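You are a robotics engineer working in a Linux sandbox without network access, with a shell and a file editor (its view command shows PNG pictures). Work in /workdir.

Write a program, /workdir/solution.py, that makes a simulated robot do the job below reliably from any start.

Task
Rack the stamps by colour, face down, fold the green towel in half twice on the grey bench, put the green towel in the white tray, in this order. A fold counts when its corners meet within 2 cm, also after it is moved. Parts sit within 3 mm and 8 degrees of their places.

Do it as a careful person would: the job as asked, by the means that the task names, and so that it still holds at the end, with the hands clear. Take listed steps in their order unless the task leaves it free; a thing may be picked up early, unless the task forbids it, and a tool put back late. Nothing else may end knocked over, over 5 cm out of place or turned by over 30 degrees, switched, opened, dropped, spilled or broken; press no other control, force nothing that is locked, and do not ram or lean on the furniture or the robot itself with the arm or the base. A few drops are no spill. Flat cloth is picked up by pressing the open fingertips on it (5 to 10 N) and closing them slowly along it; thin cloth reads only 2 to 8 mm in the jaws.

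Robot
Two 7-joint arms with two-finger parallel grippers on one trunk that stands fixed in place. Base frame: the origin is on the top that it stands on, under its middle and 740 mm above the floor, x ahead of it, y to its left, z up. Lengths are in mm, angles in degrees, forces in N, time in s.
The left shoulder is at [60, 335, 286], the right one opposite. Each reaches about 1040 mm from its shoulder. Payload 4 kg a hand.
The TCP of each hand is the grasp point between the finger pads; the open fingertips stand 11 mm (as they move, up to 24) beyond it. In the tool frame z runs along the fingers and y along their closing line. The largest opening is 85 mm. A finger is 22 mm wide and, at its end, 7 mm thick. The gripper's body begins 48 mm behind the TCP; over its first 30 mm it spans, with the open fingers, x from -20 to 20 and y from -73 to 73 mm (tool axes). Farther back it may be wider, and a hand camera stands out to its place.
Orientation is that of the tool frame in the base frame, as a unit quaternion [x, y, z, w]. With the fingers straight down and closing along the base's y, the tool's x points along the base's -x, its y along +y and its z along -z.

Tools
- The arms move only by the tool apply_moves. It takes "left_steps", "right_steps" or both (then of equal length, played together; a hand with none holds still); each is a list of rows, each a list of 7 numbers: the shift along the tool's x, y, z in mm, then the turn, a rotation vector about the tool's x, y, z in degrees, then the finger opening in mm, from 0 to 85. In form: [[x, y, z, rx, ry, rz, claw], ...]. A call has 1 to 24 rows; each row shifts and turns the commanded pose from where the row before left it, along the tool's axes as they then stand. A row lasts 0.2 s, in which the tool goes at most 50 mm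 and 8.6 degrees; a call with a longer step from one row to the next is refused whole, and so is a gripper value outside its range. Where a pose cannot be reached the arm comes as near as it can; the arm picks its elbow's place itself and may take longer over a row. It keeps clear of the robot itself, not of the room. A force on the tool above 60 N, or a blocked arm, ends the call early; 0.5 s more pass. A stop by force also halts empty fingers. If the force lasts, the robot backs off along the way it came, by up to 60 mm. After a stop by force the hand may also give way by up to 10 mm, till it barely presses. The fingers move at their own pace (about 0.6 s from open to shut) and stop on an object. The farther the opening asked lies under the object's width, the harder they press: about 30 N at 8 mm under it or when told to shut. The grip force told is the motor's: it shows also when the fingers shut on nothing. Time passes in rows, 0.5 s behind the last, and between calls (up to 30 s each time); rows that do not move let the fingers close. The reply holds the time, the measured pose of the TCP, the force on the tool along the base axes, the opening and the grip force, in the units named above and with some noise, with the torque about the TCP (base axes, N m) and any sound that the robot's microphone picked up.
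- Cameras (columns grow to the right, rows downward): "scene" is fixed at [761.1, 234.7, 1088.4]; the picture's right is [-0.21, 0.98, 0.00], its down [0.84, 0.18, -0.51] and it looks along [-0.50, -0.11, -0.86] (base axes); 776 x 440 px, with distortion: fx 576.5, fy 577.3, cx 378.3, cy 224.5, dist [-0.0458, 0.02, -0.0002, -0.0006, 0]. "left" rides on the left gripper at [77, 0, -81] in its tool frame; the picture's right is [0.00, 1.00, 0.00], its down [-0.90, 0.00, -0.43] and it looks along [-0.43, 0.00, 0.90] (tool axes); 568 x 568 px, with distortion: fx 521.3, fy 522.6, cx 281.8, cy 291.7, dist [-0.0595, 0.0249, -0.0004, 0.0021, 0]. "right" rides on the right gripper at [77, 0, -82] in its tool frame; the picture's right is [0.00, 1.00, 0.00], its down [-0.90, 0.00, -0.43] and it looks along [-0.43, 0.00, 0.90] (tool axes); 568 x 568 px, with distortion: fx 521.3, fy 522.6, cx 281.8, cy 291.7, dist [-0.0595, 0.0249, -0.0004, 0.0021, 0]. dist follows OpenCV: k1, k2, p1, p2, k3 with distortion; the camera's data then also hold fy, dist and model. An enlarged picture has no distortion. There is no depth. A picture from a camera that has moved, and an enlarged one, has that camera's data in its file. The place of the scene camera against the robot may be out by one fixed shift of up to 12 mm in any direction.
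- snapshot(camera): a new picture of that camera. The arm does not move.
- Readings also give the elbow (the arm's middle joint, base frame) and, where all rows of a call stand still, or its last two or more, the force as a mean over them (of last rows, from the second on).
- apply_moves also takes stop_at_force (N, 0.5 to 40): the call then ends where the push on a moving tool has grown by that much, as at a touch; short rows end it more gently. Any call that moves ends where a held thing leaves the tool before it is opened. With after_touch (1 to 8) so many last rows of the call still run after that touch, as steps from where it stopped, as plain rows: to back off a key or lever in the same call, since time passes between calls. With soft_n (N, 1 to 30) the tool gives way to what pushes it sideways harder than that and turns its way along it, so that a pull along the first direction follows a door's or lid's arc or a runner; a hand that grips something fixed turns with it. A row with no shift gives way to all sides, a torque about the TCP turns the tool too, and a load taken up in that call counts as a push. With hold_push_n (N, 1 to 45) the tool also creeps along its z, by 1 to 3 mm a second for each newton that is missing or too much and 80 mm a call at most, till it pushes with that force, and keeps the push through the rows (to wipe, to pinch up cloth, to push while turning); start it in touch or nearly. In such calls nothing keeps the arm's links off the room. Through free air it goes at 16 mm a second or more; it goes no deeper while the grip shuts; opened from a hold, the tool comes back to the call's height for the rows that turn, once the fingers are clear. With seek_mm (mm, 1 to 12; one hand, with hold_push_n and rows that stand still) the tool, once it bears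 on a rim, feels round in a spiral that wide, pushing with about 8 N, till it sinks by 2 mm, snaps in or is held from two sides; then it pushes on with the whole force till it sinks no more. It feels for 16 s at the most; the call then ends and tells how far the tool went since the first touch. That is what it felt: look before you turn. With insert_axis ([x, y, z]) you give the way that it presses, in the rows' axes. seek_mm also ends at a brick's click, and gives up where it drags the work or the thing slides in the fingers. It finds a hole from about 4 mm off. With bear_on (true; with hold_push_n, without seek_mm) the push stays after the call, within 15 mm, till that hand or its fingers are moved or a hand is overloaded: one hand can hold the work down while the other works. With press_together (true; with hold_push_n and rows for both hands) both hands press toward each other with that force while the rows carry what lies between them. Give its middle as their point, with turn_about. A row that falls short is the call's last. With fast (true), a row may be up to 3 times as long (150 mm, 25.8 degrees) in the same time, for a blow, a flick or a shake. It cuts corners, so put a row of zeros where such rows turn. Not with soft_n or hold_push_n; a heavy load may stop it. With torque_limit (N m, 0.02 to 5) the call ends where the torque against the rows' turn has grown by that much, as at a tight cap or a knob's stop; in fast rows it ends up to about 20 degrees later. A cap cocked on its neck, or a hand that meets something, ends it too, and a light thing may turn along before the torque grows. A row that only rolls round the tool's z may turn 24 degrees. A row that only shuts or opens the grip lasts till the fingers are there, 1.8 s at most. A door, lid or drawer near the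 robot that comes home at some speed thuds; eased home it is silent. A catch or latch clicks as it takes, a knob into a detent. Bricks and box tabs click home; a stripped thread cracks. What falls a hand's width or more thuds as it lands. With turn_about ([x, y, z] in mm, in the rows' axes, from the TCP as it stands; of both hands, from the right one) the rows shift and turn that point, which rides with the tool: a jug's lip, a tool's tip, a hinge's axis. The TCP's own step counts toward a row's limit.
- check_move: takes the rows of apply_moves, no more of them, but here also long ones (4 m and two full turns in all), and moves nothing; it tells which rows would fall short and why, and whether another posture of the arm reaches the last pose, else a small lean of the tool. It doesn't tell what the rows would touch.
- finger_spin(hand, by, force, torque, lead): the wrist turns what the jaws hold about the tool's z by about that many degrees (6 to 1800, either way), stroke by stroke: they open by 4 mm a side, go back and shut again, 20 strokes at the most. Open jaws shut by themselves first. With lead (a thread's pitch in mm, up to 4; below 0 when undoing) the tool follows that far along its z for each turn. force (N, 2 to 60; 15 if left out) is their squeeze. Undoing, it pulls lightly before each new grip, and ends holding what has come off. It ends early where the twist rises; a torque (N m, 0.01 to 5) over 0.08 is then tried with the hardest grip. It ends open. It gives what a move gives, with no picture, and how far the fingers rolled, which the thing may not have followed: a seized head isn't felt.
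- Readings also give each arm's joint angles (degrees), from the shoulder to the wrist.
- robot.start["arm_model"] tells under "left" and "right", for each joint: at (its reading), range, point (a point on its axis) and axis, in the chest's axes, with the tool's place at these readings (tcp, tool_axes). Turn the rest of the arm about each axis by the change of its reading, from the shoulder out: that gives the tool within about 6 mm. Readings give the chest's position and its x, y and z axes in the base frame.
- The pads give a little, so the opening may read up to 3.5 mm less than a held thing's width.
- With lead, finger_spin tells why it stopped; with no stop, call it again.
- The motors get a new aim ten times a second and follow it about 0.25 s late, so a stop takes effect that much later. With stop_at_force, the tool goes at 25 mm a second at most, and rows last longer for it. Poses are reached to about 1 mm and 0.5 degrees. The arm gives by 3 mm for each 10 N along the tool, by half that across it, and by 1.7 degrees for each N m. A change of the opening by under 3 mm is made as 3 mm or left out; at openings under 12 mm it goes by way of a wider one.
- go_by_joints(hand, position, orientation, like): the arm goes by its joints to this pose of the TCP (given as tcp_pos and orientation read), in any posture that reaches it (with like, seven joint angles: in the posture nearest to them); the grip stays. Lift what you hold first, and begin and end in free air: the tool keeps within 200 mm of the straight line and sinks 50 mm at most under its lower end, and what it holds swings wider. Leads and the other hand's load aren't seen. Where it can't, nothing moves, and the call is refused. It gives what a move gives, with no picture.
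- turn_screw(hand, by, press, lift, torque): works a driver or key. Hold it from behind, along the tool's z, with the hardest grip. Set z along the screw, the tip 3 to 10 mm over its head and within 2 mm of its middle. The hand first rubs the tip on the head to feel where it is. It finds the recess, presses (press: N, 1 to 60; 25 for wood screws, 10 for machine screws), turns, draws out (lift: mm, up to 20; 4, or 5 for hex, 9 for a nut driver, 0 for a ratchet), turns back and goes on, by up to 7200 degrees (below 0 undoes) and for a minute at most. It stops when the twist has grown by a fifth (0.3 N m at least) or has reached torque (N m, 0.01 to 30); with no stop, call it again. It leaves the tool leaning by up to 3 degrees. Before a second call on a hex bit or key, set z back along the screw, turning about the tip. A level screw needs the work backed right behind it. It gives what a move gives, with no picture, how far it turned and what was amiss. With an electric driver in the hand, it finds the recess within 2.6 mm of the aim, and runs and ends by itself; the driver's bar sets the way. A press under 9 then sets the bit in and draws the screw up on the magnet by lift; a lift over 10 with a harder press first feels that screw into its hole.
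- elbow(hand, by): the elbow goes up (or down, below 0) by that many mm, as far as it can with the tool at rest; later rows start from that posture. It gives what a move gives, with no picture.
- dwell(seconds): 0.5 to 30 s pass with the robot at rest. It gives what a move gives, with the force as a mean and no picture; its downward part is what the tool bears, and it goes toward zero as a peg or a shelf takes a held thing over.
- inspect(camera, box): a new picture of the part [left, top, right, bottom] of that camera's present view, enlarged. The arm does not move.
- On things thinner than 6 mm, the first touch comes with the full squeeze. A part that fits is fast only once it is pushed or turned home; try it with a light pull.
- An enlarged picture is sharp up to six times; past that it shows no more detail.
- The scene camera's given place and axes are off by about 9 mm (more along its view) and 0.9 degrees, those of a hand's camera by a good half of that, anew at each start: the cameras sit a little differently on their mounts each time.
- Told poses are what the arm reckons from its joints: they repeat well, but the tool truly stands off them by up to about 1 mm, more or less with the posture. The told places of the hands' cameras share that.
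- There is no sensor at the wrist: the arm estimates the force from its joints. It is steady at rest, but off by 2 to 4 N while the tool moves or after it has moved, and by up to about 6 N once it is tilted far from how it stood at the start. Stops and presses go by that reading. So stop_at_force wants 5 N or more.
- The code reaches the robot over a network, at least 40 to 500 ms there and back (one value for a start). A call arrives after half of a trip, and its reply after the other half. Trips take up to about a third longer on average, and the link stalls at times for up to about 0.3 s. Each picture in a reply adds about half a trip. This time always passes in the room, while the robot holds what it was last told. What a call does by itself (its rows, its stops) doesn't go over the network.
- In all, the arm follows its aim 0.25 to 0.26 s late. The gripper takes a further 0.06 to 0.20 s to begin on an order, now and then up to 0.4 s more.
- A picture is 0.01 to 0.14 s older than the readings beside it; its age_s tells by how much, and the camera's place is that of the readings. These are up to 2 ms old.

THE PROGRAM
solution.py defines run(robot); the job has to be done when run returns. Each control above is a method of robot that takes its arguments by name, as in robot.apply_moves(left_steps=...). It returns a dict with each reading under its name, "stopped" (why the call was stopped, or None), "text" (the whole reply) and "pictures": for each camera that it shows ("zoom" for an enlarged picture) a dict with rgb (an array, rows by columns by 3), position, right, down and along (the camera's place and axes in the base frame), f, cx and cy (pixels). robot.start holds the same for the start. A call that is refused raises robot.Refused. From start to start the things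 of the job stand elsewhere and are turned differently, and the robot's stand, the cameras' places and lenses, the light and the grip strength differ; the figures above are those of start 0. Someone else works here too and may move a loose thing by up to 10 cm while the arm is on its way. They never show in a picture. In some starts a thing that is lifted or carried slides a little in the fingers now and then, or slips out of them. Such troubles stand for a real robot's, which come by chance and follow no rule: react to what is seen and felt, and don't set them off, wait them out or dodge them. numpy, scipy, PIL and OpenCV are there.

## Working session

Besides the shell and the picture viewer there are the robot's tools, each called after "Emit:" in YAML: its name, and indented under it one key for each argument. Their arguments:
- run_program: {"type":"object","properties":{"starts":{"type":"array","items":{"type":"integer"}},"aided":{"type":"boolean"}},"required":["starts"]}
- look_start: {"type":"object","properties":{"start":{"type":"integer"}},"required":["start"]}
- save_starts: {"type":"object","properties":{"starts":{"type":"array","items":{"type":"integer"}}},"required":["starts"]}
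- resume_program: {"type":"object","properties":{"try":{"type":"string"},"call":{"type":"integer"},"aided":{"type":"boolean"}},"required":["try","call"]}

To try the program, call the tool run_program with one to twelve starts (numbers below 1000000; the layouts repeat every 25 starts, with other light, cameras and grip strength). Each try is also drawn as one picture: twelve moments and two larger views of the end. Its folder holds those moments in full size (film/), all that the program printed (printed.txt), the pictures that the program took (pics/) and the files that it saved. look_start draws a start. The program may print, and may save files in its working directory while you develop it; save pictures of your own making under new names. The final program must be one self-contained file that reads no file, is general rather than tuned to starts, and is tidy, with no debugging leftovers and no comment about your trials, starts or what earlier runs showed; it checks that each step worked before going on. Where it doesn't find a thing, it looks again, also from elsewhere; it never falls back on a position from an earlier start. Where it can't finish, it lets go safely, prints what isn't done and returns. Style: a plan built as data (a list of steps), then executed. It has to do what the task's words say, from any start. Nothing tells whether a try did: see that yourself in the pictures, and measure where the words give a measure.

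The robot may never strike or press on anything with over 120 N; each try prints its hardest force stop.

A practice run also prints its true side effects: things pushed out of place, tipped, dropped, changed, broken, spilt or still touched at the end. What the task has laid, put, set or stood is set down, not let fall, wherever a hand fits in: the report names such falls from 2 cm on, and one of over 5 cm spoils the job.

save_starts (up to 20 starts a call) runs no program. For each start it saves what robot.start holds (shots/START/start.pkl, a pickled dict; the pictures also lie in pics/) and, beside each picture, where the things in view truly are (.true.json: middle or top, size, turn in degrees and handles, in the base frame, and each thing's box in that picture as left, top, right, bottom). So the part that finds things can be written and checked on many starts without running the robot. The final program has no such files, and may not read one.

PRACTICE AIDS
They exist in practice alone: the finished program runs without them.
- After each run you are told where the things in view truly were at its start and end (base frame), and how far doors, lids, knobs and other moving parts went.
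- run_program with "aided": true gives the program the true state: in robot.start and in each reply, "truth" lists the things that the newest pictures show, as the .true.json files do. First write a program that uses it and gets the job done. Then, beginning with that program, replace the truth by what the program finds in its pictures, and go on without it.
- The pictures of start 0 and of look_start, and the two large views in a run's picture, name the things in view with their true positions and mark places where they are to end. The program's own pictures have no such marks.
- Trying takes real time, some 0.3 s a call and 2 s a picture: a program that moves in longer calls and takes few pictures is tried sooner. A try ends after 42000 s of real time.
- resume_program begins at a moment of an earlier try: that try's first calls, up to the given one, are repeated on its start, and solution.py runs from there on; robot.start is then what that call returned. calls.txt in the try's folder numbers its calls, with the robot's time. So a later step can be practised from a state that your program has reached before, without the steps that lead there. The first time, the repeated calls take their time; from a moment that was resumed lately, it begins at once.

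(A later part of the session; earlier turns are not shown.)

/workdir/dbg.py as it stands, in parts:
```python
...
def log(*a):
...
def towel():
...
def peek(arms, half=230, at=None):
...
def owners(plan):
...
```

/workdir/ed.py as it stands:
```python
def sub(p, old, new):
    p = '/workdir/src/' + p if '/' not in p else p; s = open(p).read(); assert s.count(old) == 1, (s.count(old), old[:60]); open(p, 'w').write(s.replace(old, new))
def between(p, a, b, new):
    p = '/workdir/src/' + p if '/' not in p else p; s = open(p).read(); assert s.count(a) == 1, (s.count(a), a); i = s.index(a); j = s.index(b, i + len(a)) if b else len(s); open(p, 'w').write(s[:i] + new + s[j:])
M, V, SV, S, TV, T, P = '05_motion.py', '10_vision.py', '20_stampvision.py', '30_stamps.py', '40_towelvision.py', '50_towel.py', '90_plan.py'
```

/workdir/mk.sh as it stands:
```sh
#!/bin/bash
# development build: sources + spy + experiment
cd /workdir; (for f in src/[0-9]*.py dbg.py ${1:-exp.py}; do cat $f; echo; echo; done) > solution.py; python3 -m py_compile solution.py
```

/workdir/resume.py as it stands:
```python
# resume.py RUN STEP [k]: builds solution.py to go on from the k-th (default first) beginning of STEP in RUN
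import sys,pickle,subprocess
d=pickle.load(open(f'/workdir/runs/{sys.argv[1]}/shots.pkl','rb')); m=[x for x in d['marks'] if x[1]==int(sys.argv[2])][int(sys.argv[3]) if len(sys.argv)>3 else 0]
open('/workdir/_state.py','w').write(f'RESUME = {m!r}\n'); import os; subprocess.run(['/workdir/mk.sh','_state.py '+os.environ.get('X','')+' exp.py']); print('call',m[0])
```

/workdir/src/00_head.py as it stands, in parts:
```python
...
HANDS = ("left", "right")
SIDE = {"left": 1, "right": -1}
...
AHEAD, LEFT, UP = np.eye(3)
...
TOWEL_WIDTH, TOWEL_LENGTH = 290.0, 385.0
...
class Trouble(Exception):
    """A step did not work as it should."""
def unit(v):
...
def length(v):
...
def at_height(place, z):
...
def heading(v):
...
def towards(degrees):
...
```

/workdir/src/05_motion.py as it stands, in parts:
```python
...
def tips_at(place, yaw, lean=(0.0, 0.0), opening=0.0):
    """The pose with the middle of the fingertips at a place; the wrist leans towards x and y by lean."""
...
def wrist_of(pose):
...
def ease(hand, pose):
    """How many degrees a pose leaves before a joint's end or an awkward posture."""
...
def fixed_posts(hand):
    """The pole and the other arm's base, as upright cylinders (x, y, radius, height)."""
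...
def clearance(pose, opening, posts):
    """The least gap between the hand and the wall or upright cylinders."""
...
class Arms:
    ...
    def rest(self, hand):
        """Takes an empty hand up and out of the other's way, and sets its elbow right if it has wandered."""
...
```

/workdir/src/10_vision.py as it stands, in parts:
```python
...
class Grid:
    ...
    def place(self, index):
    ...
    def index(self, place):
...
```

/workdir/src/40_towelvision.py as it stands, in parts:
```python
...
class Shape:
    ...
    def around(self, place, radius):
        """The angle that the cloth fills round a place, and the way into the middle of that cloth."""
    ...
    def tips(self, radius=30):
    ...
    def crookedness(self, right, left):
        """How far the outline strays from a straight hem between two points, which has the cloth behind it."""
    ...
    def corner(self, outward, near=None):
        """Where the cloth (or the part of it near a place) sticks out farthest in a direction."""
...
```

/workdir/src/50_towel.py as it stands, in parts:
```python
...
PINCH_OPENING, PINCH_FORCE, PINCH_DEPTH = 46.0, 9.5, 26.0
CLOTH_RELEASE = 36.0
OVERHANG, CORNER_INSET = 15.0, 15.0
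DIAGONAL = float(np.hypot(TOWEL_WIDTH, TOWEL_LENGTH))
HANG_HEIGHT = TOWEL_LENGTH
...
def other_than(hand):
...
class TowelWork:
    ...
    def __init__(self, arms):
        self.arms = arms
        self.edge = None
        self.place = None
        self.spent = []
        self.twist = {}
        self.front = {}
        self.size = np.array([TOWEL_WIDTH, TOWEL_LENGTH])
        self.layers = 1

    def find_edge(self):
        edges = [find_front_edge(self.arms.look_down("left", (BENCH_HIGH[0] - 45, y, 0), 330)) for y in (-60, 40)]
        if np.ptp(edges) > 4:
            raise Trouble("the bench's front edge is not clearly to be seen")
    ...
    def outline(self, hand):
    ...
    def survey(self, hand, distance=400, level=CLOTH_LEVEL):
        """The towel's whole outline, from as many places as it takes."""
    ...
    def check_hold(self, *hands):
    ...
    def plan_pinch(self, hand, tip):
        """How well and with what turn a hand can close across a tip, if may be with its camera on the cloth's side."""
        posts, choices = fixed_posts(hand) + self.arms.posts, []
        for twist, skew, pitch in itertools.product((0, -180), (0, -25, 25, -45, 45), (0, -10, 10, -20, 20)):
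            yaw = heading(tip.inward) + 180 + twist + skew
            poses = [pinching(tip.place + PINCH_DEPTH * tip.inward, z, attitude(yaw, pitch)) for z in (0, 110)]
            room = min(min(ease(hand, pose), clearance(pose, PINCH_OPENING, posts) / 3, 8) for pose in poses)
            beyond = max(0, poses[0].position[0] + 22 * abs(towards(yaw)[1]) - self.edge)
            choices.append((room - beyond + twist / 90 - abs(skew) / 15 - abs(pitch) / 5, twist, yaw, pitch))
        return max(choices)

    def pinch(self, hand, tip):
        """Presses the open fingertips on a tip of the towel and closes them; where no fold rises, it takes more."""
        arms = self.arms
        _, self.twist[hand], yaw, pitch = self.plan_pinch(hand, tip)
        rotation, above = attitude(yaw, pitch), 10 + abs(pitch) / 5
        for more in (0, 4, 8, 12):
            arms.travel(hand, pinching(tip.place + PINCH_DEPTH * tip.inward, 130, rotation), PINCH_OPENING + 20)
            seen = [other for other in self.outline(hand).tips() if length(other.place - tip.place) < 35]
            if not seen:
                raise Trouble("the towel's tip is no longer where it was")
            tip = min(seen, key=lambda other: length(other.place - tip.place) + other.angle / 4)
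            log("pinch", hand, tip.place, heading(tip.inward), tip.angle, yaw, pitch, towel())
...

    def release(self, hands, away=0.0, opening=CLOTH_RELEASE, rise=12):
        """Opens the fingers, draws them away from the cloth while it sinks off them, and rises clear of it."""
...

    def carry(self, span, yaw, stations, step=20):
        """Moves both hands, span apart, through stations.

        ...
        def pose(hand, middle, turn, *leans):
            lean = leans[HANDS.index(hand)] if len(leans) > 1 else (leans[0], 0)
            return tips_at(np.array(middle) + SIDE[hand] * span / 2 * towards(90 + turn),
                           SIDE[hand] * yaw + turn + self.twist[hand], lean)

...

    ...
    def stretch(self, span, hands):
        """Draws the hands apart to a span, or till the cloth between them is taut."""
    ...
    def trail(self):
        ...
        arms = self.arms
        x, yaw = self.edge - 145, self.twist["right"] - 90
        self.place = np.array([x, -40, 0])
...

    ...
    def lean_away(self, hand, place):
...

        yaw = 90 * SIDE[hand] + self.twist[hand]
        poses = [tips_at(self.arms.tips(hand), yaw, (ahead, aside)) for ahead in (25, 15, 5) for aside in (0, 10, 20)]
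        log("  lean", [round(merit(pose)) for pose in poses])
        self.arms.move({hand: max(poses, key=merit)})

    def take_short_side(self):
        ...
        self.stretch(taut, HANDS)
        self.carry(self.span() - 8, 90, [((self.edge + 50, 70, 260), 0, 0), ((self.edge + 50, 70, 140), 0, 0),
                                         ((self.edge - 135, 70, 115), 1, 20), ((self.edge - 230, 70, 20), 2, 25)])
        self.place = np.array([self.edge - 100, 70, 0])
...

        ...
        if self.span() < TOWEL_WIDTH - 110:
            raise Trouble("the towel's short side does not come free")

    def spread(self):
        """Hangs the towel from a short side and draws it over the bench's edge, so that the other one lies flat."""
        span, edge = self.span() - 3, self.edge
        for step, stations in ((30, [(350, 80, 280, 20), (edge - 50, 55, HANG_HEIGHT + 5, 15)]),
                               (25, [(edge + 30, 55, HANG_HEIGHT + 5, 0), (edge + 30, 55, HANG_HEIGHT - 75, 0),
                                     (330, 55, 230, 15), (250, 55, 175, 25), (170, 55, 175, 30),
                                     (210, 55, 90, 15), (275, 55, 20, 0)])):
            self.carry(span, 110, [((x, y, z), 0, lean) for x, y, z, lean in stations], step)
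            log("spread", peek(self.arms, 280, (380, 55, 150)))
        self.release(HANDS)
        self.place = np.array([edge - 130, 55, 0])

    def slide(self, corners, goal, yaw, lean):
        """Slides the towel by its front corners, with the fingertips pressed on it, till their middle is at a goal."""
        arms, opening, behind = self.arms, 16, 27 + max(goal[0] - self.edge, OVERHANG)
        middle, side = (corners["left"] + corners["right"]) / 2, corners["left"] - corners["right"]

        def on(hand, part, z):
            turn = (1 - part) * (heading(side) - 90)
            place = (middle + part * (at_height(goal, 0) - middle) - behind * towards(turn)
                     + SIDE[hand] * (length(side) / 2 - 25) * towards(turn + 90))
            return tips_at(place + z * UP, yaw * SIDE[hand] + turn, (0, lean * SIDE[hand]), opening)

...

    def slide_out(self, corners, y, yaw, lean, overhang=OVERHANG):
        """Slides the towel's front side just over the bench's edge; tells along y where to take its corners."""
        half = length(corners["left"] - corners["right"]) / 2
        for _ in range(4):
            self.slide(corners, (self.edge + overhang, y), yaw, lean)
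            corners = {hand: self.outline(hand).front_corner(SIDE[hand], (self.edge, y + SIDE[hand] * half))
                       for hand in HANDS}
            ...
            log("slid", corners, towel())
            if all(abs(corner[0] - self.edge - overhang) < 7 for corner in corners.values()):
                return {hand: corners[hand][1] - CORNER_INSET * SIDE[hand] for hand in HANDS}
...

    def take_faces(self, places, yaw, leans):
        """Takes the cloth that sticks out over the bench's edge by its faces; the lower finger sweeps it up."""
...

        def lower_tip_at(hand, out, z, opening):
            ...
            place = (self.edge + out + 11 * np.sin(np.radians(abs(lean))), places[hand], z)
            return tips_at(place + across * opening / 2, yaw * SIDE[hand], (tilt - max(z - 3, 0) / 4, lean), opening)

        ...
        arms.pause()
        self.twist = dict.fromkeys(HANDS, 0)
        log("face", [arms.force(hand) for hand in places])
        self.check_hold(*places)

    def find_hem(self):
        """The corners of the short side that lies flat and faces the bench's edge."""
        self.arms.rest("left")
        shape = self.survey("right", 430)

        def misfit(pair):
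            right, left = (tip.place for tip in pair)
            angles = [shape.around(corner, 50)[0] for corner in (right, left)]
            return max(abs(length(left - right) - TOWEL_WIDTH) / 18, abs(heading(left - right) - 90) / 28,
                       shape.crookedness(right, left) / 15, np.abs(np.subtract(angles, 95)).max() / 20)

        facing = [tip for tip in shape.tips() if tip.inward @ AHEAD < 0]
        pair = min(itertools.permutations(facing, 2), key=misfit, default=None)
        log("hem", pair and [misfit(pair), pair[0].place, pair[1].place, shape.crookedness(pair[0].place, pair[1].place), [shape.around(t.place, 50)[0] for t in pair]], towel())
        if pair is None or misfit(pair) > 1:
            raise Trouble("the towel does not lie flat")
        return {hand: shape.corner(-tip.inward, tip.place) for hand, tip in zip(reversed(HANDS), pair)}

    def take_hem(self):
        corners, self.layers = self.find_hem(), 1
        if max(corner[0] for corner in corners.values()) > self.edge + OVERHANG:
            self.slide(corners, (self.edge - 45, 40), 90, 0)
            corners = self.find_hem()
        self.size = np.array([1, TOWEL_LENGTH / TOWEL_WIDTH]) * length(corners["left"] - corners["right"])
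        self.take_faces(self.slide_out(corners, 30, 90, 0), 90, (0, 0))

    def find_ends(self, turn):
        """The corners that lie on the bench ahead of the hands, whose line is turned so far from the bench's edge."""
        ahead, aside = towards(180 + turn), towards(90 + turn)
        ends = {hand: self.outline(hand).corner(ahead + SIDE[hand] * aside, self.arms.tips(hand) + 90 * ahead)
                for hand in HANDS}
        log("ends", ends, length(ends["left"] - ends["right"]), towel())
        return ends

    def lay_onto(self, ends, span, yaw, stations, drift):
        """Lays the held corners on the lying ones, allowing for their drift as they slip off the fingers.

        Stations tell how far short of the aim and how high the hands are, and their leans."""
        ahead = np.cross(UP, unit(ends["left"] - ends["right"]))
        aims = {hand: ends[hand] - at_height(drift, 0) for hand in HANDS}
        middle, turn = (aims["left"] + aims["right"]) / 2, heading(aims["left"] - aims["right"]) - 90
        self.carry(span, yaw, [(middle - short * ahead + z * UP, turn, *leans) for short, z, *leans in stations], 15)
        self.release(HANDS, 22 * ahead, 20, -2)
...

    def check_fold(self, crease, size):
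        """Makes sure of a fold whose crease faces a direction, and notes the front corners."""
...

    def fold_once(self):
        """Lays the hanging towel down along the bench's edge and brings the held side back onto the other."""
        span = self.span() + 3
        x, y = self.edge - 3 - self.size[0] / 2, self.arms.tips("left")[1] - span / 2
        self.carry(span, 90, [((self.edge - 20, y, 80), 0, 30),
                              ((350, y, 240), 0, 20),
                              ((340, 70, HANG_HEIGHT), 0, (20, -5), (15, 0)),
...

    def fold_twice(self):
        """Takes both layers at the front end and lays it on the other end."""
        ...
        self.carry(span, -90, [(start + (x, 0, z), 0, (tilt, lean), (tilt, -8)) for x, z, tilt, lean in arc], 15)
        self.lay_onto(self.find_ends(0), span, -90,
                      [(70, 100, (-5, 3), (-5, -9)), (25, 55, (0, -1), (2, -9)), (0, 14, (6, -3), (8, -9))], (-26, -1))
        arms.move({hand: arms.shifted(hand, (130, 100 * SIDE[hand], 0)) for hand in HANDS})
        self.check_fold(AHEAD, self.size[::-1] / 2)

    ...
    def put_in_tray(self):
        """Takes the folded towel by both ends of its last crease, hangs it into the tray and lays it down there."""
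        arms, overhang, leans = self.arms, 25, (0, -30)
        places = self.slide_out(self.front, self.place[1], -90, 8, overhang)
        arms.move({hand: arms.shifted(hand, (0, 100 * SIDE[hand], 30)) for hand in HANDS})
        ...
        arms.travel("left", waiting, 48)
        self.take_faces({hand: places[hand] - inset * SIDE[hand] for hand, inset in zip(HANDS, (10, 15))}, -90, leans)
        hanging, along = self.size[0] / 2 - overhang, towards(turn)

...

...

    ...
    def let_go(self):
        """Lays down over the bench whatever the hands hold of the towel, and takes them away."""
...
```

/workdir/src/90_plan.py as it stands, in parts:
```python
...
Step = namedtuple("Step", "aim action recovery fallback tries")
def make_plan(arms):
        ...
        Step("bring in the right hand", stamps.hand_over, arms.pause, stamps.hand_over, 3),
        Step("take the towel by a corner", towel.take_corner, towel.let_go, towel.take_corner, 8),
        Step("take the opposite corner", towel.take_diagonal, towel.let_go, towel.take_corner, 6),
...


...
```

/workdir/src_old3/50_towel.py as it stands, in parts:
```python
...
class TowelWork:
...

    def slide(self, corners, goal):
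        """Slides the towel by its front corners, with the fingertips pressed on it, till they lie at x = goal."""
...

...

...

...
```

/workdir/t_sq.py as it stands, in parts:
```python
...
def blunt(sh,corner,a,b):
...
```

```bash
cd /workdir && cp -r src src_old4 && python3 - <<'E'
exec(open('/workdir/ed.py').read())
sub(T, '''        posts, choices = fixed_posts(hand) + self.arms.posts, []
''', '''        posts, other_wrist, choices = fixed_posts(hand) + self.arms.posts, wrist_of(self.arms.pose(other_than(hand))), []
''')
sub(T, '''            room = min(min(ease(hand, pose), clearance(pose, PINCH_OPENING, posts) / 3, 8) for pose in poses)
''', '''            room = min(min(ease(hand, pose), clearance(pose, PINCH_OPENING, posts) / 3,
                           (length(wrist_of(pose) - other_wrist) - 110) / 3, 8) for pose in poses)
''')
sub(T, '''        self.layers = 1

    def find_edge''', '''        self.layers = 1
        self.spreads = []
        self.smooth = False

    def find_edge''')
sub(T, '''            raise Trouble("the towel's short side does not come free")
''', '''            raise Trouble("the towel's short side does not come free")
        self.twist = {hand: self.twist[hand] + 20 * SIDE[hand] for hand in HANDS}
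        self.carry(self.span() - 3, 90, [((350, 80, 280), 0, 20)], 30)
        self.spreads.append(0)
''')
between(T, '    def spread(self):', '    def slide(self', '''    def spread(self):
        """Hangs the towel from a short side and draws it over the bench's edge, so that the other one lies flat."""
        self.check_hold(*HANDS)
        span, edge = self.span(), self.edge
        for step, stations in ((30, [(edge - 50, HANG_HEIGHT + 5, 15)]),
                               (25, [(edge + 30, HANG_HEIGHT + 5, 0), (edge + 30, HANG_HEIGHT - 75, 0),
                                     (330, 230, 15), (250, 175, 25), (170, 175, 30), (210, 90, 15), (275, 20, 0)])):
            self.carry(span, 90, [((x, 55, z), 0, lean) for x, z, lean in stations], step)
            log("spread", peek(self.arms, 280, (380, 55, 150)))
        self.release(HANDS)
        self.place = np.array([edge - 130, 55, 0])
        self.spreads[-1] += 1

    def is_sharp(self, shape, corner):
        """Whether a corner lies out flat: a rolled one looks blunt. Cloth that was handled much is allowed more."""
        log("  sharp", shape.around(corner, 45)[0])
        return shape.around(corner, 45)[0] < 107.5 + 2.5 * max(0, sum(self.spreads) - 3)

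''')
between(T, '    def find_hem(self):', '    def lay_onto(self', '''    def find_hem(self):
        """The corners of the short side that faces the bench's edge; notes whether that side lies smooth."""
        self.arms.rest("left")
        shape = self.survey("right", 430)

        def misfit(pair):
            right, left = (tip.place for tip in pair)
            lack, angles = TOWEL_WIDTH - length(left - right), [shape.around(tip.place, 50)[0] for tip in pair]
            return max(lack / 110, -lack / 20, abs(heading(left - right) - 90) / 35,
                       shape.crookedness(right, left) / 29, np.abs(np.subtract(angles, 95)).max() / 40)

        facing = [tip for tip in shape.tips() if tip.inward @ AHEAD < 0]
        pair = min(itertools.permutations(facing, 2), key=misfit, default=None)
        log("hem", pair and [misfit(pair), pair[0].place, pair[1].place, shape.crookedness(pair[0].place, pair[1].place), [shape.around(t.place, 50)[0] for t in pair]], towel())
        if pair is None or misfit(pair) > 1:
            raise Trouble("the towel does not lie flat")
        right, left = (shape.corner(-tip.inward, tip.place) for tip in pair)
        self.smooth = (abs(length(left - right) - TOWEL_WIDTH) < 18 and shape.crookedness(right, left) < 15
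                       and self.is_sharp(shape, right) and self.is_sharp(shape, left))
        if not self.smooth and self.spreads[-1] >= 4:
            raise Trouble("the towel does not come smooth")
        return {"left": left, "right": right}

    def take_hem(self):
        """Hangs the towel from the side that faces the bench's edge. A pull along it opens rolled corners."""
        corners, self.layers = self.find_hem(), 1
        if max(corner[0] for corner in corners.values()) > self.edge + OVERHANG:
            self.slide(corners, (self.edge - 45, 40), 90, 0)
            corners = self.find_hem()
        self.take_faces(self.slide_out(corners, 30, 90, 0, OVERHANG if self.smooth else DEEP_OVERHANG), 90, (0, 0))
        y = self.middle()[1]
        self.carry(self.span() + 3, 90, [((self.edge - 20, y, 80), 0, 30)], 30)
        if self.smooth:
            self.size = np.array([1, TOWEL_LENGTH / TOWEL_WIDTH]) * length(corners["left"] - corners["right"])
        else:
            self.stretch(TOWEL_WIDTH - 15, HANDS)
        self.carry(self.span(), 90, [((350, y, 240), 0, 20), self.quarter_turn()[0]], 30)

    def quarter_turn(self):
        """The stations by which the hanging towel turns from facing the bench's edge to standing across it."""
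        x = self.edge - 3 - self.size[0] / 2
        return [((340, 70, HANG_HEIGHT), 0, (20, -5), (15, 0)), ((x + 15, 100, HANG_HEIGHT), -30, (12, 0), (10, 0)),
                ((x + 10, 135, HANG_HEIGHT), -60, (6, 0), (3, -5)), ((x, 170, HANG_HEIGHT), -90, (5, 0), (0, -20))]

    def find_ends(self, turn):
        """Notes the corners that lie ahead of the hands, whose line is turned so far from the bench's edge.

        Tells whether both lie out flat."""
        ahead, aside, sharp = towards(180 + turn), towards(90 + turn), []
        for hand in HANDS:
            shape = self.outline(hand)
            self.ends[hand] = shape.corner(ahead + SIDE[hand] * aside, self.arms.tips(hand) + 90 * ahead)
            sharp.append(self.is_sharp(shape, self.ends[hand]))
        log("ends", self.ends, length(self.ends["left"] - self.ends["right"]), towel())
        return all(sharp)

    def lay_half(self):
        """Lays the lower half of the hanging towel down along the bench's edge."""
        if not self.smooth:
            raise Trouble("the towel's side was not smooth when it was taken")
        span, (*turning, across) = self.span(), self.quarter_turn()
        x = across[0][0]
        self.carry(span, 90, turning, 30)
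        for _ in range(3):
            self.carry(span, 90, [across, ((x, -30, 290), -90, (0, 0), (0, 10)), ((x, -95, 175), -90, (0, 0), (0, 15)),
                                  ((x, 35, 125), -90, (0, 0), (0, 0))])
            if not self.find_ends(-90):
                raise Trouble("a corner of the towel is rolled up")
            hem = self.ends["left"] - self.ends["right"]
            if abs(length(hem) - self.size[0]) < 10 and abs(heading(hem)) < 7:
                return
        raise Trouble("the towel does not lie down straight")

    def hang_up(self):
        """Lifts the towel again and turns it back, so that it can be spread and taken by its other end."""
        if self.spreads[-1] >= 5 or not all(map(self.holds, HANDS)):
            return self.let_go()
        turn = heading(self.arms.tips("left") - self.arms.tips("right")) - 90
        self.carry(self.span(), 90, [station for station in self.quarter_turn()[::-1] if station[1] > turn - 10], 25)

''')
sub(T, 'def lay_onto(self, ends, span,', 'def lay_onto(self, span,')
sub(T, '''        ahead = np.cross(UP, unit(ends["left"] - ends["right"]))
        aims = {hand: ends[hand] - at_height(drift, 0) for hand in HANDS}
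        middle, turn = (aims["left"] + aims["right"]) / 2, heading(aims["left"] - aims["right"]) - 90
''', '''        left, right = (self.ends[hand] - at_height(drift, 0) for hand in HANDS)
        middle, ahead, turn = (left + right) / 2, np.cross(UP, unit(left - right)), heading(left - right) - 90
''')
between(T, '    def fold_once(self):', '    def fold_twice', '''    def fold_once(self):
        """Brings the held side back onto the other."""
        self.lay_onto(self.span(), 90, [(85, 125, 0), (25, 60, (0, 0), (0, 5)), (0, 9, (0, 0), (0, 5))], (1, 22))
        self.check_fold(-LEFT, self.size / (1, 2))

''')
sub(T, '''        self.lay_onto(self.find_ends(0), span, -90,
''', '''        self.find_ends(0)
        self.lay_onto(span, -90,
''')
sub(T, 'OVERHANG, CORNER_INSET = 15.0, 15.0', 'OVERHANG, DEEP_OVERHANG, CORNER_INSET = 15.0, 25.0, 15.0')
sub(T, '''        arms, overhang, leans = self.arms, 25, (0, -30)
        places = self.slide_out(self.front, self.place[1], -90, 8, overhang)''', '''        arms, leans = self.arms, (0, -30)
        places = self.slide_out(self.front, self.place[1], -90, 8, DEEP_OVERHANG)''')
sub(T, 'self.size[0] / 2 - overhang, towards', 'self.size[0] / 2 - DEEP_OVERHANG, towards')
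between(P, '        Step("take the towel by a corner"', '    ]\n', '''        Step("take the towel by a corner", towel.take_corner, towel.let_go, towel.take_corner, 10),
        Step("take the opposite corner", towel.take_diagonal, towel.let_go, towel.take_corner, 10),
        Step("take the towel by a short side", towel.take_short_side, towel.let_go, towel.take_corner, 12),
        Step("spread the towel", towel.spread, towel.let_go, towel.take_corner, 10),
        Step("take the towel's flat side", towel.take_hem, towel.let_go, towel.take_corner, 12),
        Step("lay half of the towel down", towel.lay_half, towel.hang_up, towel.spread, 16),
        Step("fold the towel in half", towel.fold_once, towel.let_go, towel.take_corner, 5),
        Step("fold the towel in half again", towel.fold_twice, towel.let_go, towel.take_corner, 4),
        Step("put the towel in the tray", towel.put_in_tray, towel.let_go, towel.take_corner, 3),
        Step("check the towel in the tray", towel.check_tray, towel.let_go, towel.check_tray, 2),
''')
E
grep -h "\] ends" runs/045*/log.txt | sed -E 's/T\[\[.*//' | head -30; python3 final.py
```

```text
[535 937.6s 2000] ends {'left': ([438.33, 126.16,   0.  ]), 'right': ([152.13, 136.69,   0.  ])} 286.3909021245483 
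[561 989.5s 2119] ends {'left': ([185.79, 151.51,   0.  ]), 'right': ([169.49, -41.01,   0.  ])} 193.2171970895156 
[407 731.5s 1239] ends {'left': ([446.01, 131.51,   0.  ]), 'right': ([153.7, 133.3,   0. ])} 292.3227896775621 
[435 793.5s 1355] ends {'left': ([168.7, 149.3,   0. ]), 'right': ([168.97, -42.57,   0.  ])} 191.87135710180272 
[401 677.1s 1122] ends {'left': ([451.3, 142.3,   0. ]), 'right': ([156.7, 143.3,   0. ])} 294.60790207845406 
[428 732.3s 1234] ends {'left': ([181.17, 149.83,   0.  ]), 'right': ([167.8 , -42.41,   0.  ])} 192.70938617802062 
[623 1211.5s 2587] ends {'left': ([433.3, 137.3,   0. ]), 'right': ([139.84, 136.54,   0.  ])} 293.4683102048352 
[650 1272.1s 2691] ends {'left': ([170.7, 148.3,   0. ]), 'right': ([170.59, -46.2 ,   0.  ])} 194.50306203581638 
[441 665.6s 1118] ends {'left': ([449.01, 119.51,   0.  ]), 'right': ([156.86, 128.41,   0.  ])} 292.2912296939869 
[468 715.6s 1221] ends {'left': ([176.17, 130.83,   0.  ]), 'right': ([171.31, -64.87,   0.  ])} 195.75987874334197 
[535 864.2s 1767] ends {'left': ([440.3, 126.3,   0. ]), 'right': ([155.01,  96.7 ,   0.  ])} 286.82052878674455 
[442 737.3s 1267] ends {'left': ([443.3, 142.3,   0. ]), 'right': ([152.46, 140.1 ,   0.  ])} 290.850647063429 
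[471 794.5s 1366] ends {'left': ([176.7, 141.3,   0. ]), 'right': ([167.7, -50.3,   0. ])} 191.81745946901708 
[416 789.4s 1354] ends {'left': ([438.51, 134.01,   0.  ]), 'right': ([147.17, 124.83,   0.  ])} 291.48978933650193 
[444 852.3s 1462] ends {'left': ([170.05, 131.55,   0.  ]), 'right': ([169.7, -61.3,   0. ])} 192.85097711264117 
[406 717.0s 1156] ends {'left': ([439.3, 133.3,   0. ]), 'right': ([144.84, 122.54,   0.  ])} 294.66398066999363 
[436 779.0s 1273] ends {'left': ([169.7, 127.3,   0. ]), 'right': ([168.31, -52.87,   0.  ])} 180.1771757842314 
[502 792.7s 1518] ends {'left': ([448.7 , 137.99,   0.  ]), 'right': ([149.7, 136.3,   0. ])} 299.00776422691257 
[529 845.0s 1614] ends {'left': ([175.7, 145.3,   0. ]), 'right': ([170.25, -42.95,   0.  ])} 188.32936296516246 
[419 708.9s 1235] ends {'left': ([446.54, 141.16,   0.  ]), 'right': ([147.79, 136.51,   0.  ])} 298.78961280268936 
[449 766.1s 1328] ends {'left': ([168.92, 137.33,   0.  ]), 'right': ([166.74, -56.26,   0.  ])} 193.603515789965 
[416 805.9s 1500] ends {'left': ([433.46, 132.21,   0.  ]), 'right': ([148.23, 126.77,   0.  ])} 285.28749547915817 
[444 868.0s 1617] ends {'left': ([168.99, 127.51,   0.  ]), 'right': ([173.7, -66.3,   0. ])} 193.874563970188 
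1626 lines
long 1164 121 posts, other_wrist, choices = fixed_posts(hand) + self.arms.posts, wri
undefined {'further', 'trouble'}
unused []
```

```bash
cd /workdir && cut -c1-220 runs/049*/log.txt | head -20; grep -h "\] hem" runs/04[05]*/log.txt runs/039*/log.txt | sed -E 's/[()]//g; s/ +/ /g; s/([0-9]\.[0-9])[0-9]+/\1/g' | awk '{ if ($5 !~ /^\[0/) print }' | cut -c1-200
```

```text
[348 577.5s 9]   press [((3.5), (1.8)), ((2.9), (-0.8))]
[349 582.0s 22]   pressed [((1.6), (10.0)), ((2.0), (10.0))]
[354 584.9s 30] slid 16.4 16.0 [ 0.5 -1.3 -0.7] [-0.8 -1.5 -0.2] 244 T[[368,-89,3],[338,174,2],[459,176,-25],[451,-106,-15]]
[357 592.5s 43] face [([-2.4,  0.5, 10.1]), ([-1.4, -2.5,  0.7])]
[357 592.5s 43] hold [2.0, 2.9]
[358 592.5s 44] held 2.0 2.9 [-2.4  0.5 10.1] [-1.4 -2.5  0.7] 227 T[[373,-88,3],[345,175,2],[451,176,1],[448,-110,3]]
[360 594.3s 52] pulled 2.0 2.3 [-1.5 -0.7  9.8] [-0.7  0.5 -0.4] 238 T[[377,-95,3],[346,174,2],[452,176,0],[452,-122,3]]
[362 596.1s 58] pulled 2.0 2.3 [-0.5 -4.3  8.4] [-1.4  6.  -0.2] 244 T[[378,-106,4],[347,171,2],[460,168,-2],[456,-131,3]]
[364 597.9s 66] pulled 2.0 2.3 [  0.4 -11.    7.3] [-1.5 14.  -0.1] 248 T[[382,-113,5],[349,164,2],[468,159,-3],[459,-139,4]]
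[366 599.8s 74] pulled 2.0 2.3 [  0.5 -18.9   6. ] [-2.4 20.3 -0.2] 251 T[[389,-123,8],[349,156,2],[468,151,-2],[462,-147,3]]
[367 602.7s 83]   [ease] left 4 5 [502. 123.  22.] [ 16.  82.   0.  30. -16. 115.  74.]
[367 602.7s 83]   [ease] right 4 5 [ 516. -120.   20.] [ 16.  88.   0.  18. -16. 122.  72.]
[368 605.3s 89] [502.6 139.2  18.2] [14.0, 82.8, -6.4, 30.6, -8.1, 114.8, 72.4] 
[368 605.3s 89] CRASH ecent call last):  File "solution.py", line 1716, in run    if "prepare" in globals(): prepare(robot, arms, plan)                               ~~~~~~~^^^^^^^^^^^^^^^^^^^  File "solution.py", line 1
[694 1376.0s 3020] hem [1.2, [288., -88., 0.], [309., 219., 0.], np.int6412, [70.3, 91.8]] T[[240,132,1],[168,-89,1],[170,-28,14],[279,211,1]]
[758 1525.0s 3499] hem [2.0, [ 285., -102., 0.], [291., 206., 0.], np.int6430, [74.0, 71.9]] T[[202,-47,2],[294,206,1],[355,56,10],[214,-106,4]]
[364 561.4s 902] hem [2.0, [149., -50., 0.], [379., 139., 0.], np.int6430, [96.3, 64.4]] T[[263,-74,6],[263,196,4],[379,141,1],[277,-75,2]]
[650 1167.0s 2598] hem [1.3, [371., -85., 0.], [311., 174., 0.], np.int6419, [77.3, 71.1]] T[[371,-85,3],[265,160,8],[313,174,12],[274,-66,8]]
[344 565.9s 998] hem [1.6, [ 345., -121., 0.], [433., 155., 0.], np.int6425, [124.2, 96.8]] T[[261,-76,3],[293,181,2],[432,157,1],[348,-107,1]]
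[431 738.8s 1477] hem [1.5, [ 388., -135., 0.], [409., 142., 0.], np.int646, [91.0, 125.2]] T[[331,159,4],[284,-53,17],[388,-133,5],[394,142,24]]
[391 697.9s 1138] hem [2.4, [285., -79., 0.], [276., 192., 0.], np.int6430, [100.7, 46.6]] T[[402,-5,1],[276,136,1],[266,187,6],[286,-80,1]]
[515 978.8s 1899] hem [5.9, [440., -51., 0.], [408., 129., 0.], np.int642, [90.2, 124.7]] T[[302,168,13],[301,-62,15],[441,-50,1],[301,162,8]]
[368 539.9s 934] hem [2.0, [325., -86., 0.], [275., 191., 0.], np.int6430, [114.8, 100.7]] T[[280,-89,16],[274,190,5],[380,143,7],[334,-34,4]]
[646 1089.8s 2520] hem [3.4, [382., -51., 0.], [333., 172., 0.], np.int647, [95.0, 137.2]] T[[382,-52,1],[279,157,1],[259,194,8],[281,-68,23]]
[724 1239.0s 2978] hem [1.0, [386., -65., 0.], [395., 229., 0.], np.int6416, [108.6, 95.5]] T[[295,-65,12],[297,182,2],[397,229,1],[376,-59,4]]
[940 1658.8s 4203] hem [2.0, [296., -71., 0.], [291., 191., 0.], np.int6430, [57.4, 117.3]] T[[276,-64,11],[292,190,5],[364,162,1],[208,-72,4]]
[399 595.2s 992] hem [2.4, [387., -46., 0.], [309., 187., 0.], np.int6430, [89.2, 97.7]] T[[278,-88,1],[310,182,19],[416,131,1],[388,-45,1]]
[479 749.0s 1409] hem [1.0, [396., -58., 0.], [315., 227., 0.], np.int6415, [93.0, 92.1]] T[[258,193,3],[277,-85,1],[397,-57,1],[315,228,1]]
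[336 581.5s 1094] hem [1.8, [ 254., -114., 0.], [377., 138., 0.], np.int6427, [107.5, 85.0]] T[[260,-82,4],[286,199,1],[377,135,11],[254,-114,2]]
[332 638.4s 1101] hem [2.0, [336., -79., 0.], [163., 188., 0.], np.int6430, [94.9, 95.1]] T[[279,-64,16],[242,179,9],[374,157,1],[341,-27,3]]
[467 961.0s 1918] hem [2.0, [305., -66., 0.], [285., 188., 0.], np.int6430, [105.5, 73.7]] T[[341,62,1],[358,137,8],[286,184,5],[312,-52,1]]
```

```bash
cd /workdir && python3 - <<'E'
exec(open('/workdir/ed.py').read())
import re
sub(T, '''        posts, other_wrist, choices = fixed_posts(hand) + self.arms.posts, wrist_of(self.arms.pose(other_than(hand))), []
''', '''        posts, choices = fixed_posts(hand) + self.arms.posts, []
        other_wrist = wrist_of(self.arms.pose(other_than(hand)))
''')
sub(T, '        self.front = {}\n', '        self.front = {}\n        self.ends = {}\n')
sub(T, '''    def carry(self, span, yaw, stations, step=20):''', '''    def yaw(self, hand):
        """The yaw in which a hand closes along x. Without twist, its camera is on the other hand's side."""
        return 90 * SIDE[hand] + self.twist[hand]

    def carry(self, span, stations, step=20):''')
sub(T, 'SIDE[hand] * yaw + turn + self.twist[hand], lean)', 'self.yaw(hand) + turn, lean)')
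sub(T, 'x, yaw = self.edge - 145, self.twist["right"] - 90', 'x, yaw = self.edge - 145, self.yaw("right")')
sub(T, '''        yaw = 90 * SIDE[hand] + self.twist[hand]
        poses = [tips_at(self.arms.tips(hand), yaw, (ahead, aside)) for ahead in (25, 15, 5) for aside in (0, 10, 20)]
''', '''        poses = [tips_at(self.arms.tips(hand), self.yaw(hand), lean)
                 for lean in itertools.product((25, 15, 5), (0, 10, 20))]
''')
s=open('src/'+T).read()
s=re.sub(r'(self\.carry\([^\[\n]*?), -?90, ', r'\1, ', s)
open('src/'+T,'w').write(s)
sub(T, 'def slide(self, corners, goal, yaw, lean):', 'def slide(self, corners, goal):')
sub(T, 'yaw * SIDE[hand] + turn, (0, lean * SIDE[hand]), opening)', 'self.yaw(hand) + turn, (0, self.lean(hand)), opening)')
sub(T, '''    def carry(self, span, stations''', '''    def lean(self, hand):
        """With their cameras twisted outwards the hands can work close together, if their wrists lean apart."""
        return 8 * SIDE[hand] if self.twist[hand] else 0

    def carry(self, span, stations''')
sub(T, 'def slide_out(self, corners, y, yaw, lean, overhang=OVERHANG):', 'def slide_out(self, corners, y, overhang):')
sub(T, '(self.edge + overhang, y), yaw, lean)', '(self.edge + overhang, y))')
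sub(T, 'def take_faces(self, places, yaw, leans):', 'def take_faces(self, places, leans=None):')
sub(T, '            lean = leans[HANDS.index(hand)]\n            place', '            lean = leans[HANDS.index(hand)] if leans else self.lean(hand)\n            place')
sub(T, 'across * opening / 2, yaw * SIDE[hand],', 'across * opening / 2, self.yaw(hand),')
sub(T, '        self.twist = dict.fromkeys(HANDS, 0)\n', '')
sub(T, '''            raise Trouble("the towel does not come smooth")
''', '''            raise Trouble("the towel does not come smooth")
        self.twist = dict.fromkeys(HANDS, 0 if self.smooth else -180)
''')
sub(T, '(self.edge - 45, 40), 90, 0)', '(self.edge - 45, 40))')
sub(T, 'self.slide_out(corners, 30, 90, 0, OVERHANG if self.smooth else DEEP_OVERHANG), 90, (0, 0))', 'self.slide_out(corners, 30, OVERHANG if self.smooth else DEEP_OVERHANG))')
sub(T, 'def lay_onto(self, span, yaw, ', 'def lay_onto(self, span, ')
sub(T, 'self.carry(span, yaw, ', 'self.carry(span, ')
sub(T, 'self.lay_onto(self.span(), 90, ', 'self.lay_onto(self.span(), ')
sub(T, '''        arms = self.arms
        self.take_faces(self.slide_out(self.front, self.place[1], -90, 8), -90, (8, -8))''', '''        arms, self.twist = self.arms, dict.fromkeys(HANDS, -180)
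        self.take_faces(self.slide_out(self.front, self.place[1], OVERHANG))''')
sub(T, '''        self.lay_onto(span, -90,
                      [(70, 100, (-5, 3), (-5, -9)), (25, 55, (0, -1), (2, -9)), (0, 14, (6, -3), (8, -9))], (-26, -1))''',
'''        descent = [(70, 100, (-5, 3), (-5, -9)), (25, 55, (0, -1), (2, -9)), (0, 14, (6, -3), (8, -9))]
        self.lay_onto(span, descent, (-26, -1))''')
sub(T, 'self.place[1], -90, 8, DEEP_OVERHANG)', 'self.place[1], DEEP_OVERHANG)')
sub(T, '(10, 15))}, -90, leans)', '(10, 15))}, leans)')
sub(T, 'lack / 110', 'lack / 120')
sub(T, '''((self.edge + 50, 70, 140), 0, 0),
                                         ((self''', '''((self.edge + 50, 70, 140), 0, 0),
                                     ((self''')
E
python3 final.py; grep -n "carry(\|slide(\|slide_out(\|take_faces(\|lay_onto(" src/50_towel.py
```

```text
1636 lines
undefined {'trouble', 'further'}
unused []
134:    def carry(self, span, stations, step=20):
230:        self.carry(min(self.span(), taut) - 10, [((300, 0, 200), 0, 25), ((260, 30, 290), 0, 40)], 30)
232:        self.carry(self.span() - 8, [((self.edge + 50, 70, 260), 0, 0), ((self.edge + 50, 70, 140), 0, 0),
258:        self.carry(self.span() - 3, [((350, 80, 280), 0, 20)], 30)
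268:            self.carry(span, [((x, 55, z), 0, lean) for x, z, lean in stations], step)
279:    def slide(self, corners, goal):
304:    def slide_out(self, corners, y, overhang):
308:            self.slide(corners, (self.edge + overhang, y))
317:    def take_faces(self, places, leans=None):
364:            self.slide(corners, (self.edge - 45, 40))
366:        self.take_faces(self.slide_out(corners, 30, OVERHANG if self.smooth else DEEP_OVERHANG))
368:        self.carry(self.span() + 3, [((self.edge - 20, y, 80), 0, 30)], 30)
373:        self.carry(self.span(), [((350, y, 240), 0, 20), self.quarter_turn()[0]], 30)
399:        self.carry(span, turning, 30)
401:            self.carry(span, [across, ((x, -30, 290), -90, (0, 0), (0, 10)), ((x, -95, 175), -90, (0, 0), (0, 15)),
415:        self.carry(self.span(), [station for station in self.quarter_turn()[::-1] if station[1] > turn - 10], 25)
417:    def lay_onto(self, span, stations, drift):
423:        self.carry(span, [(middle - short * ahead + z * UP, turn, *leans) for short, z, *leans in stations], 15)
439:        self.lay_onto(self.span(), [(85, 125, 0), (25, 60, (0, 0), (0, 5)), (0, 9, (0, 0), (0, 5))], (1, 22))
445:        self.take_faces(self.slide_out(self.front, self.place[1], OVERHANG))
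448:        self.carry(span, [(start + (x, 0, z), 0, (tilt, lean), (tilt, -8)) for x, z, tilt, lean in arc], 15)
451:        self.lay_onto(span, descent, (-26, -1))
470:        places = self.slide_out(self.front, self.place[1], DEEP_OVERHANG)
475:        self.take_faces({hand: places[hand] - inset * SIDE[hand] for hand, inset in zip(HANDS, (10, 15))}, leans)
487:        self.carry(self.span() + 1, [*up, past_shoulder, *down], 20)
```

```bash
cd /workdir && cat > x2.py <<'E'
CYCLES = 0
def prepare(robot, arms, plan):
    robot.n = 344
    owners(plan)["TowelWork"].spreads = [1]
E
X="x2.py" python3 resume.py 045_start149 9
```

```text
call 340
```

Emit:
resume_program:
  try: "045_start149"
  call: 344
  aided: true

```text
start 149: the program ran to its end; ended at 641 s after 44 calls; force stops 0; side effects: none; picture: runs/050_start149/film.png
truly, at the start (base frame, mm): red clay stamp middle [366.0, -119.0, 25.0], turned 41.0 degrees; orange clay stamp middle [272.0, -146.0, 25.0], turned 2.0 degrees; yellow clay stamp middle [309.0, -306.0, 25.0], turned -81.0 degrees; green clay stamp middle [302.0, -3.0, 25.0], turned 46.0 degrees; blue clay stamp middle [300.0, -52.0, 25.0], turned -25.0 degrees; purple clay stamp middle [295.0, -198.0, 25.0], turned 75.0 degrees; pink clay stamp middle [418.0, -270.0, 25.0], turned -2.0 degrees; white clay stamp middle [274.0, -262.0, 25.0], turned 127.0 degrees; black clay stamp middle [377.0, 13.0, 25.0], turned 84.0 degrees; green towel middle [166.0, 172.0, 19.0], its own corners [[289.0, 213.0, 3.0], [189.0, 203.0, 1.0], [58.0, 254.0, 13.0], [126.0, 107.0, 1.0]], 24% lying open; towel tray top [250.0, 510.0, 4.0], turned 90.0 degrees
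truly, at the end (base frame, mm): red clay stamp middle [96.0, -214.0, 33.0], turned 161.0 degrees; orange clay stamp middle [96.0, -170.0, 33.0], turned 2.0 degrees; yellow clay stamp middle [97.0, -126.0, 33.0], turned -81.0 degrees; green clay stamp middle [140.0, -213.0, 33.0], turned 46.0 degrees; blue clay stamp middle [141.0, -169.0, 33.0], turned -25.0 degrees; purple clay stamp middle [141.0, -125.0, 33.0], turned 75.0 degrees; pink clay stamp middle [184.0, -213.0, 33.0], turned -92.0 degrees; white clay stamp middle [184.0, -169.0, 33.0], turned 127.0 degrees; black clay stamp middle [184.0, -125.0, 33.0], turned -6.0 degrees; green towel middle [389.0, 25.0, -1.0], its own corners [[426.0, -107.0, 4.0], [379.0, 168.0, 2.0], [454.0, 173.0, -62.0], [441.0, -95.0, -67.0]], 38% lying open; grey bench top [100.0, 150.0, 0.0], turned 90.0 degrees; towel tray top [250.0, 510.0, 4.0], turned 90.0 degrees; white tray middle [250.0, 510.0, 15.0], turned 90.0 degrees
take the towel's flat side: the towel did not slide to the bench's edge
```

```bash
cd /workdir && sed -E 's/[()]//g; s/ +/ /g; s/([0-9]\.[0-9])[0-9]+/\1/g' runs/050*/log.txt | cut -c1-200 | head -30; cat pics2.py | head -20; python3 pics2.py 4 380 050/149:344-360
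```

```text
[344 567.4s 1] STEP 9 take the towel's flat side
[347 570.1s 4] hem [0.8, [ 343., -122., 0.], [434., 154., 0.], np.int6426, [123.2, 95.7]] T[[261,-76,3],[293,181,2],[432,157,1],[348,-107,1]]
[355 589.6s 15] press [3.6, 4.5, 3.5, 1.6]
[356 594.3s 25] pressed [3.2, 8.2, 3.4, 10.8]
[361 599.1s 32] slid {'left': [464. , 175.2, 0. ], 'right': [ 460. , -118.9, 0. ]} T[[379,-100,3],[331,167,2],[461,175,-15],[451,-103,-21]]
[362 601.3s 34] press [3.4, 4.1, 3.4, 2.2]
[363 603.8s 39] pressed [3.3, 8.6, 2.7, 11.5]
[368 608.5s 44] slid {'left': [455. , 171.9, 0. ], 'right': [ 455. , -114.5, 0. ]} T[[390,-103,3],[341,167,2],[457,173,-29],[441,-97,-33]]
[369 610.7s 46] press [3.3, 2.9, 4.2, 4.3]
[370 613.2s 53] pressed [3.2, 11.1, 3.9, 9.6]
[375 617.9s 60] slid {'left': [454. , 171.9, 0. ], 'right': [ 455. , -117.0, 0. ]} T[[407,-104,3],[359,168,2],[454,173,-46],[442,-95,-49]]
[376 620.0s 62] press [3.5, 2.7, 3.7, 4.4]
[377 622.7s 70] pressed [2.7, 9.2, 3.3, 10.8]
[382 627.4s 77] slid {'left': [456. , 170.9, 0. ], 'right': [ 455. , -119.2, 0. ]} T[[426,-107,4],[379,168,2],[454,173,-62],[441,-95,-67]]
[382 627.4s 77] TROUBLE take the towel's flat side the towel did not slide to the bench's edge
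[387 641.2s 84] STEP 5 take the towel by a corner
[387 641.2s 84] CUT
# pics2.py cols size RUN:n,n,n RUN:n,n ...: tile of chosen pictures
exec(open('/workdir/load.py').read())
a=sys.argv; s=int(a[2]); ims=[]
for spec in a[3:]:
    r,ns=spec.split(':'); d,vs=shots(r if '_' in r else r.replace('/','_start'))
    for n in ns.split(','):
        lo,hi=(n.split('-')*2)[:2]
        for v in vs:
            if int(lo)<=v.n<=int(hi) and v.rgb.shape[:2]!=(440,776):
                im=Image.fromarray(v.rgb.astype('uint8')); im.thumbnail((s,s)) if max(im.size)>s else None; ImageDraw.Draw(im).text((4,4),f'{r[-3:]} {v.n}',fill=(255,0,0)); ims.append(im)
tile(ims,int(a[1]))
```

View /workdir/view/a.png

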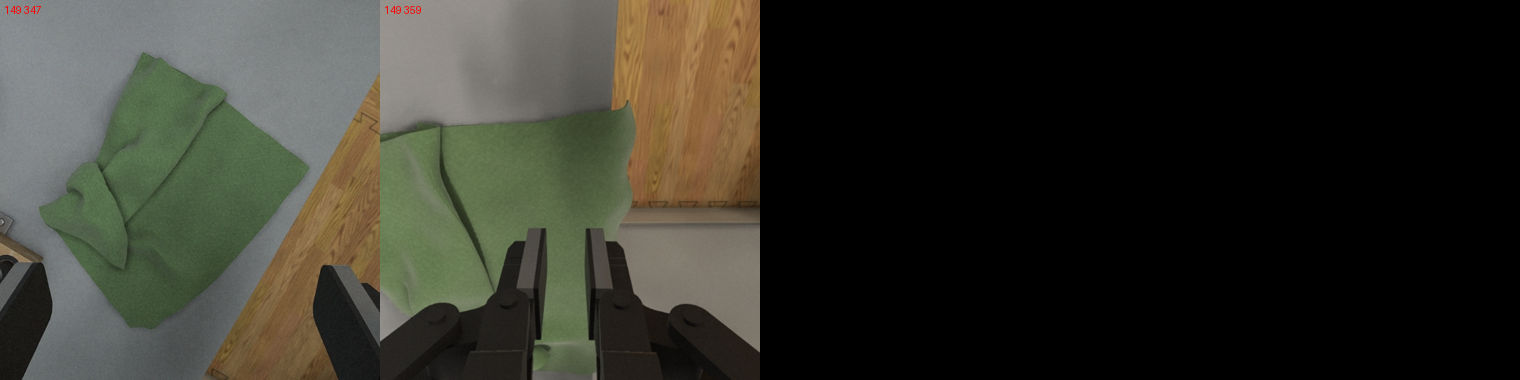

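```bash
cd /workdir && python3 - <<'E'
exec(open('/workdir/ed.py').read())
sub(T, '''        """Slides the towel's front side just over the bench's edge; tells along y where to take its corners."""
        half = length(corners["left"] - corners["right"]) / 2
''', '''        """Slides the towel's front side just over the bench's edge; tells along y where to take its corners.

        Few layers droop soon, and then look shorter from above."""
        half, least = length(corners["left"] - corners["right"]) / 2, min(overhang, 10 + 5 * self.layers) - 7
''')
sub(T, 'if all(abs(corner[0] - self.edge - overhang) < 7 for', 'if all(least < corner[0] - self.edge < overhang + 7 for')
sub(T, 'OVERHANG if self.smooth else DEEP_OVERHANG', 'OVERHANG if self.smooth else OVERHANG + 6')
E
cat > lv.sh <<'E'
#!/bin/bash
# lv.sh RUNPREFIX pattern [width]: terse log lines
for f in /workdir/runs/$1*/log.txt; do echo "== ${f:14:12}"; grep -E "\] +($2|TROUBLE|CRASH|NOT DONE)" $f | sed -E 's/np.int64//g; s/[()]//g; s/ +/ /g; s/([0-9]{2})\.[0-9]*/\1/g; s/([0-9]\.[0-9])[0-9]+/\1/g; s/^\[([0-9]+) [^]]*\]/\1/; s/ ?, 0\. ?\]/]/g; s/\[ /[/g; s/ ,/,/g; s/, /,/g'"; s/'left': //; s/'right': //" | cut -c1-${3:-170}; done
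E
chmod +x lv.sh; X="x2.py" python3 resume.py 045_start149 9
```

```text
call 340
```

Emit:
resume_program:
  try: "045_start149"
  call: 344
  aided: true

```text
start 149: the program ran to its end; ended at 893 s after 169 calls; force stops 0; side effects: none; picture: runs/051_start149/film.png
truly, at the start (base frame, mm): red clay stamp middle [366.0, -119.0, 25.0], turned 41.0 degrees; orange clay stamp middle [272.0, -146.0, 25.0], turned 2.0 degrees; yellow clay stamp middle [309.0, -306.0, 25.0], turned -81.0 degrees; green clay stamp middle [302.0, -3.0, 25.0], turned 46.0 degrees; blue clay stamp middle [300.0, -52.0, 25.0], turned -25.0 degrees; purple clay stamp middle [295.0, -198.0, 25.0], turned 75.0 degrees; pink clay stamp middle [418.0, -270.0, 25.0], turned -2.0 degrees; white clay stamp middle [274.0, -262.0, 25.0], turned 127.0 degrees; black clay stamp middle [377.0, 13.0, 25.0], turned 84.0 degrees; green towel middle [166.0, 172.0, 19.0], its own corners [[289.0, 213.0, 3.0], [189.0, 203.0, 1.0], [58.0, 254.0, 13.0], [126.0, 107.0, 1.0]], 24% lying open; towel tray top [250.0, 510.0, 4.0], turned 90.0 degrees
truly, at the end (base frame, mm): red clay stamp middle [96.0, -214.0, 33.0], turned 161.0 degrees; orange clay stamp middle [96.0, -170.0, 33.0], turned 2.0 degrees; yellow clay stamp middle [97.0, -126.0, 33.0], turned -81.0 degrees; green clay stamp middle [140.0, -213.0, 33.0], turned 46.0 degrees; blue clay stamp middle [141.0, -169.0, 33.0], turned -25.0 degrees; purple clay stamp middle [141.0, -125.0, 33.0], turned 75.0 degrees; pink clay stamp middle [184.0, -213.0, 33.0], turned -92.0 degrees; white clay stamp middle [184.0, -169.0, 33.0], turned 127.0 degrees; black clay stamp middle [184.0, -125.0, 33.0], turned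 -6.0 degrees; green towel middle [290.0, 512.0, 8.0], its own corners [[221.0, 607.0, 9.0], [216.0, 604.0, 10.0], [222.0, 608.0, 11.0], [224.0, 605.0, 7.0]], 26% lying open; grey bench top [100.0, 150.0, 0.0], turned 90.0 degrees; towel tray top [251.0, 510.0, 4.0], turned 90.0 degrees; white tray middle [251.0, 510.0, 15.0], turned 90.0 degrees
lay half of the towel down: the towel's side was not smooth when it was taken
```

```bash
cd /workdir; ./lv.sh 051 'hem|sharp|slid|stretched|ends|fold|\[ease|\[stop|\[wall|\[joints' | head -70
```

```text
== 051_start149
347 hem [0.8,[343,-122],[434,154],26,[123,95]] T[[261,-76,3],[293,181,2],[432,157,1],[348,-107,1]]
361 slid {[466,174],[462,-110]} T[[369,-102,3],[328,172,2],[464,172,-11],[451,-96,-21]]
368 stretched 258 272 [-0.4 -5.8 1.2] [-1.1 3.2 -0.9]
371 TROUBLE lay half of the towel down the towel's side was not smooth when it was taken
375 [ease] left 29 30 [275 191 44] [33 27 0. 141 0. 12 -123]
386 hem [0.1,[411,-125],[443,164],5,[102,94]] T[[414,-124,1],[443,166,4],[295,205,1],[278,-59,2]]
386 sharp 100
386 sharp 91
398 slid {[461,175],[465,-115]} T[[464,-115,-4],[463,177,-6],[314,201,1],[322,-64,2]]
412 sharp 91
414 sharp 105
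414 ends {[454,136],[163,137]} 290 T[[155,34,143],[449,35,144],[454,136,3],[170,130,20]]
422 fold T[[164,139,11],[457,131,4],[454,137,3],[165,134,8]]
422 fold is 1.9 [-0.2 3.3] 104
433 slid {[467,133],[463,-59]} T[[173,140,11],[468,129,0],[465,135,1],[173,135,8]]
439 sharp 98
441 sharp 101
441 ends {[176,139],[170,-54]} 194 T[[179,143,11],[265,126,117],[266,134,113],[178,137,7]]
452 fold T[[177,144,3],[167,137,7],[177,143,6],[174,139,2]]
452 fold is -2.2 [8.7 2.5] 108
455 [ease] left 4 5 [266 122 32] [39 30 0. 140 -55 8. -72]
462 slid {[475,138],[473,-52]} T[[332,143,3],[322,136,7],[332,142,6],[330,138,2]]
510 fold T[[221,607,9],[216,604,10],[222,608,11],[224,605,7]]
510 fold is 1.4 [2.8 -0.6] 106
```

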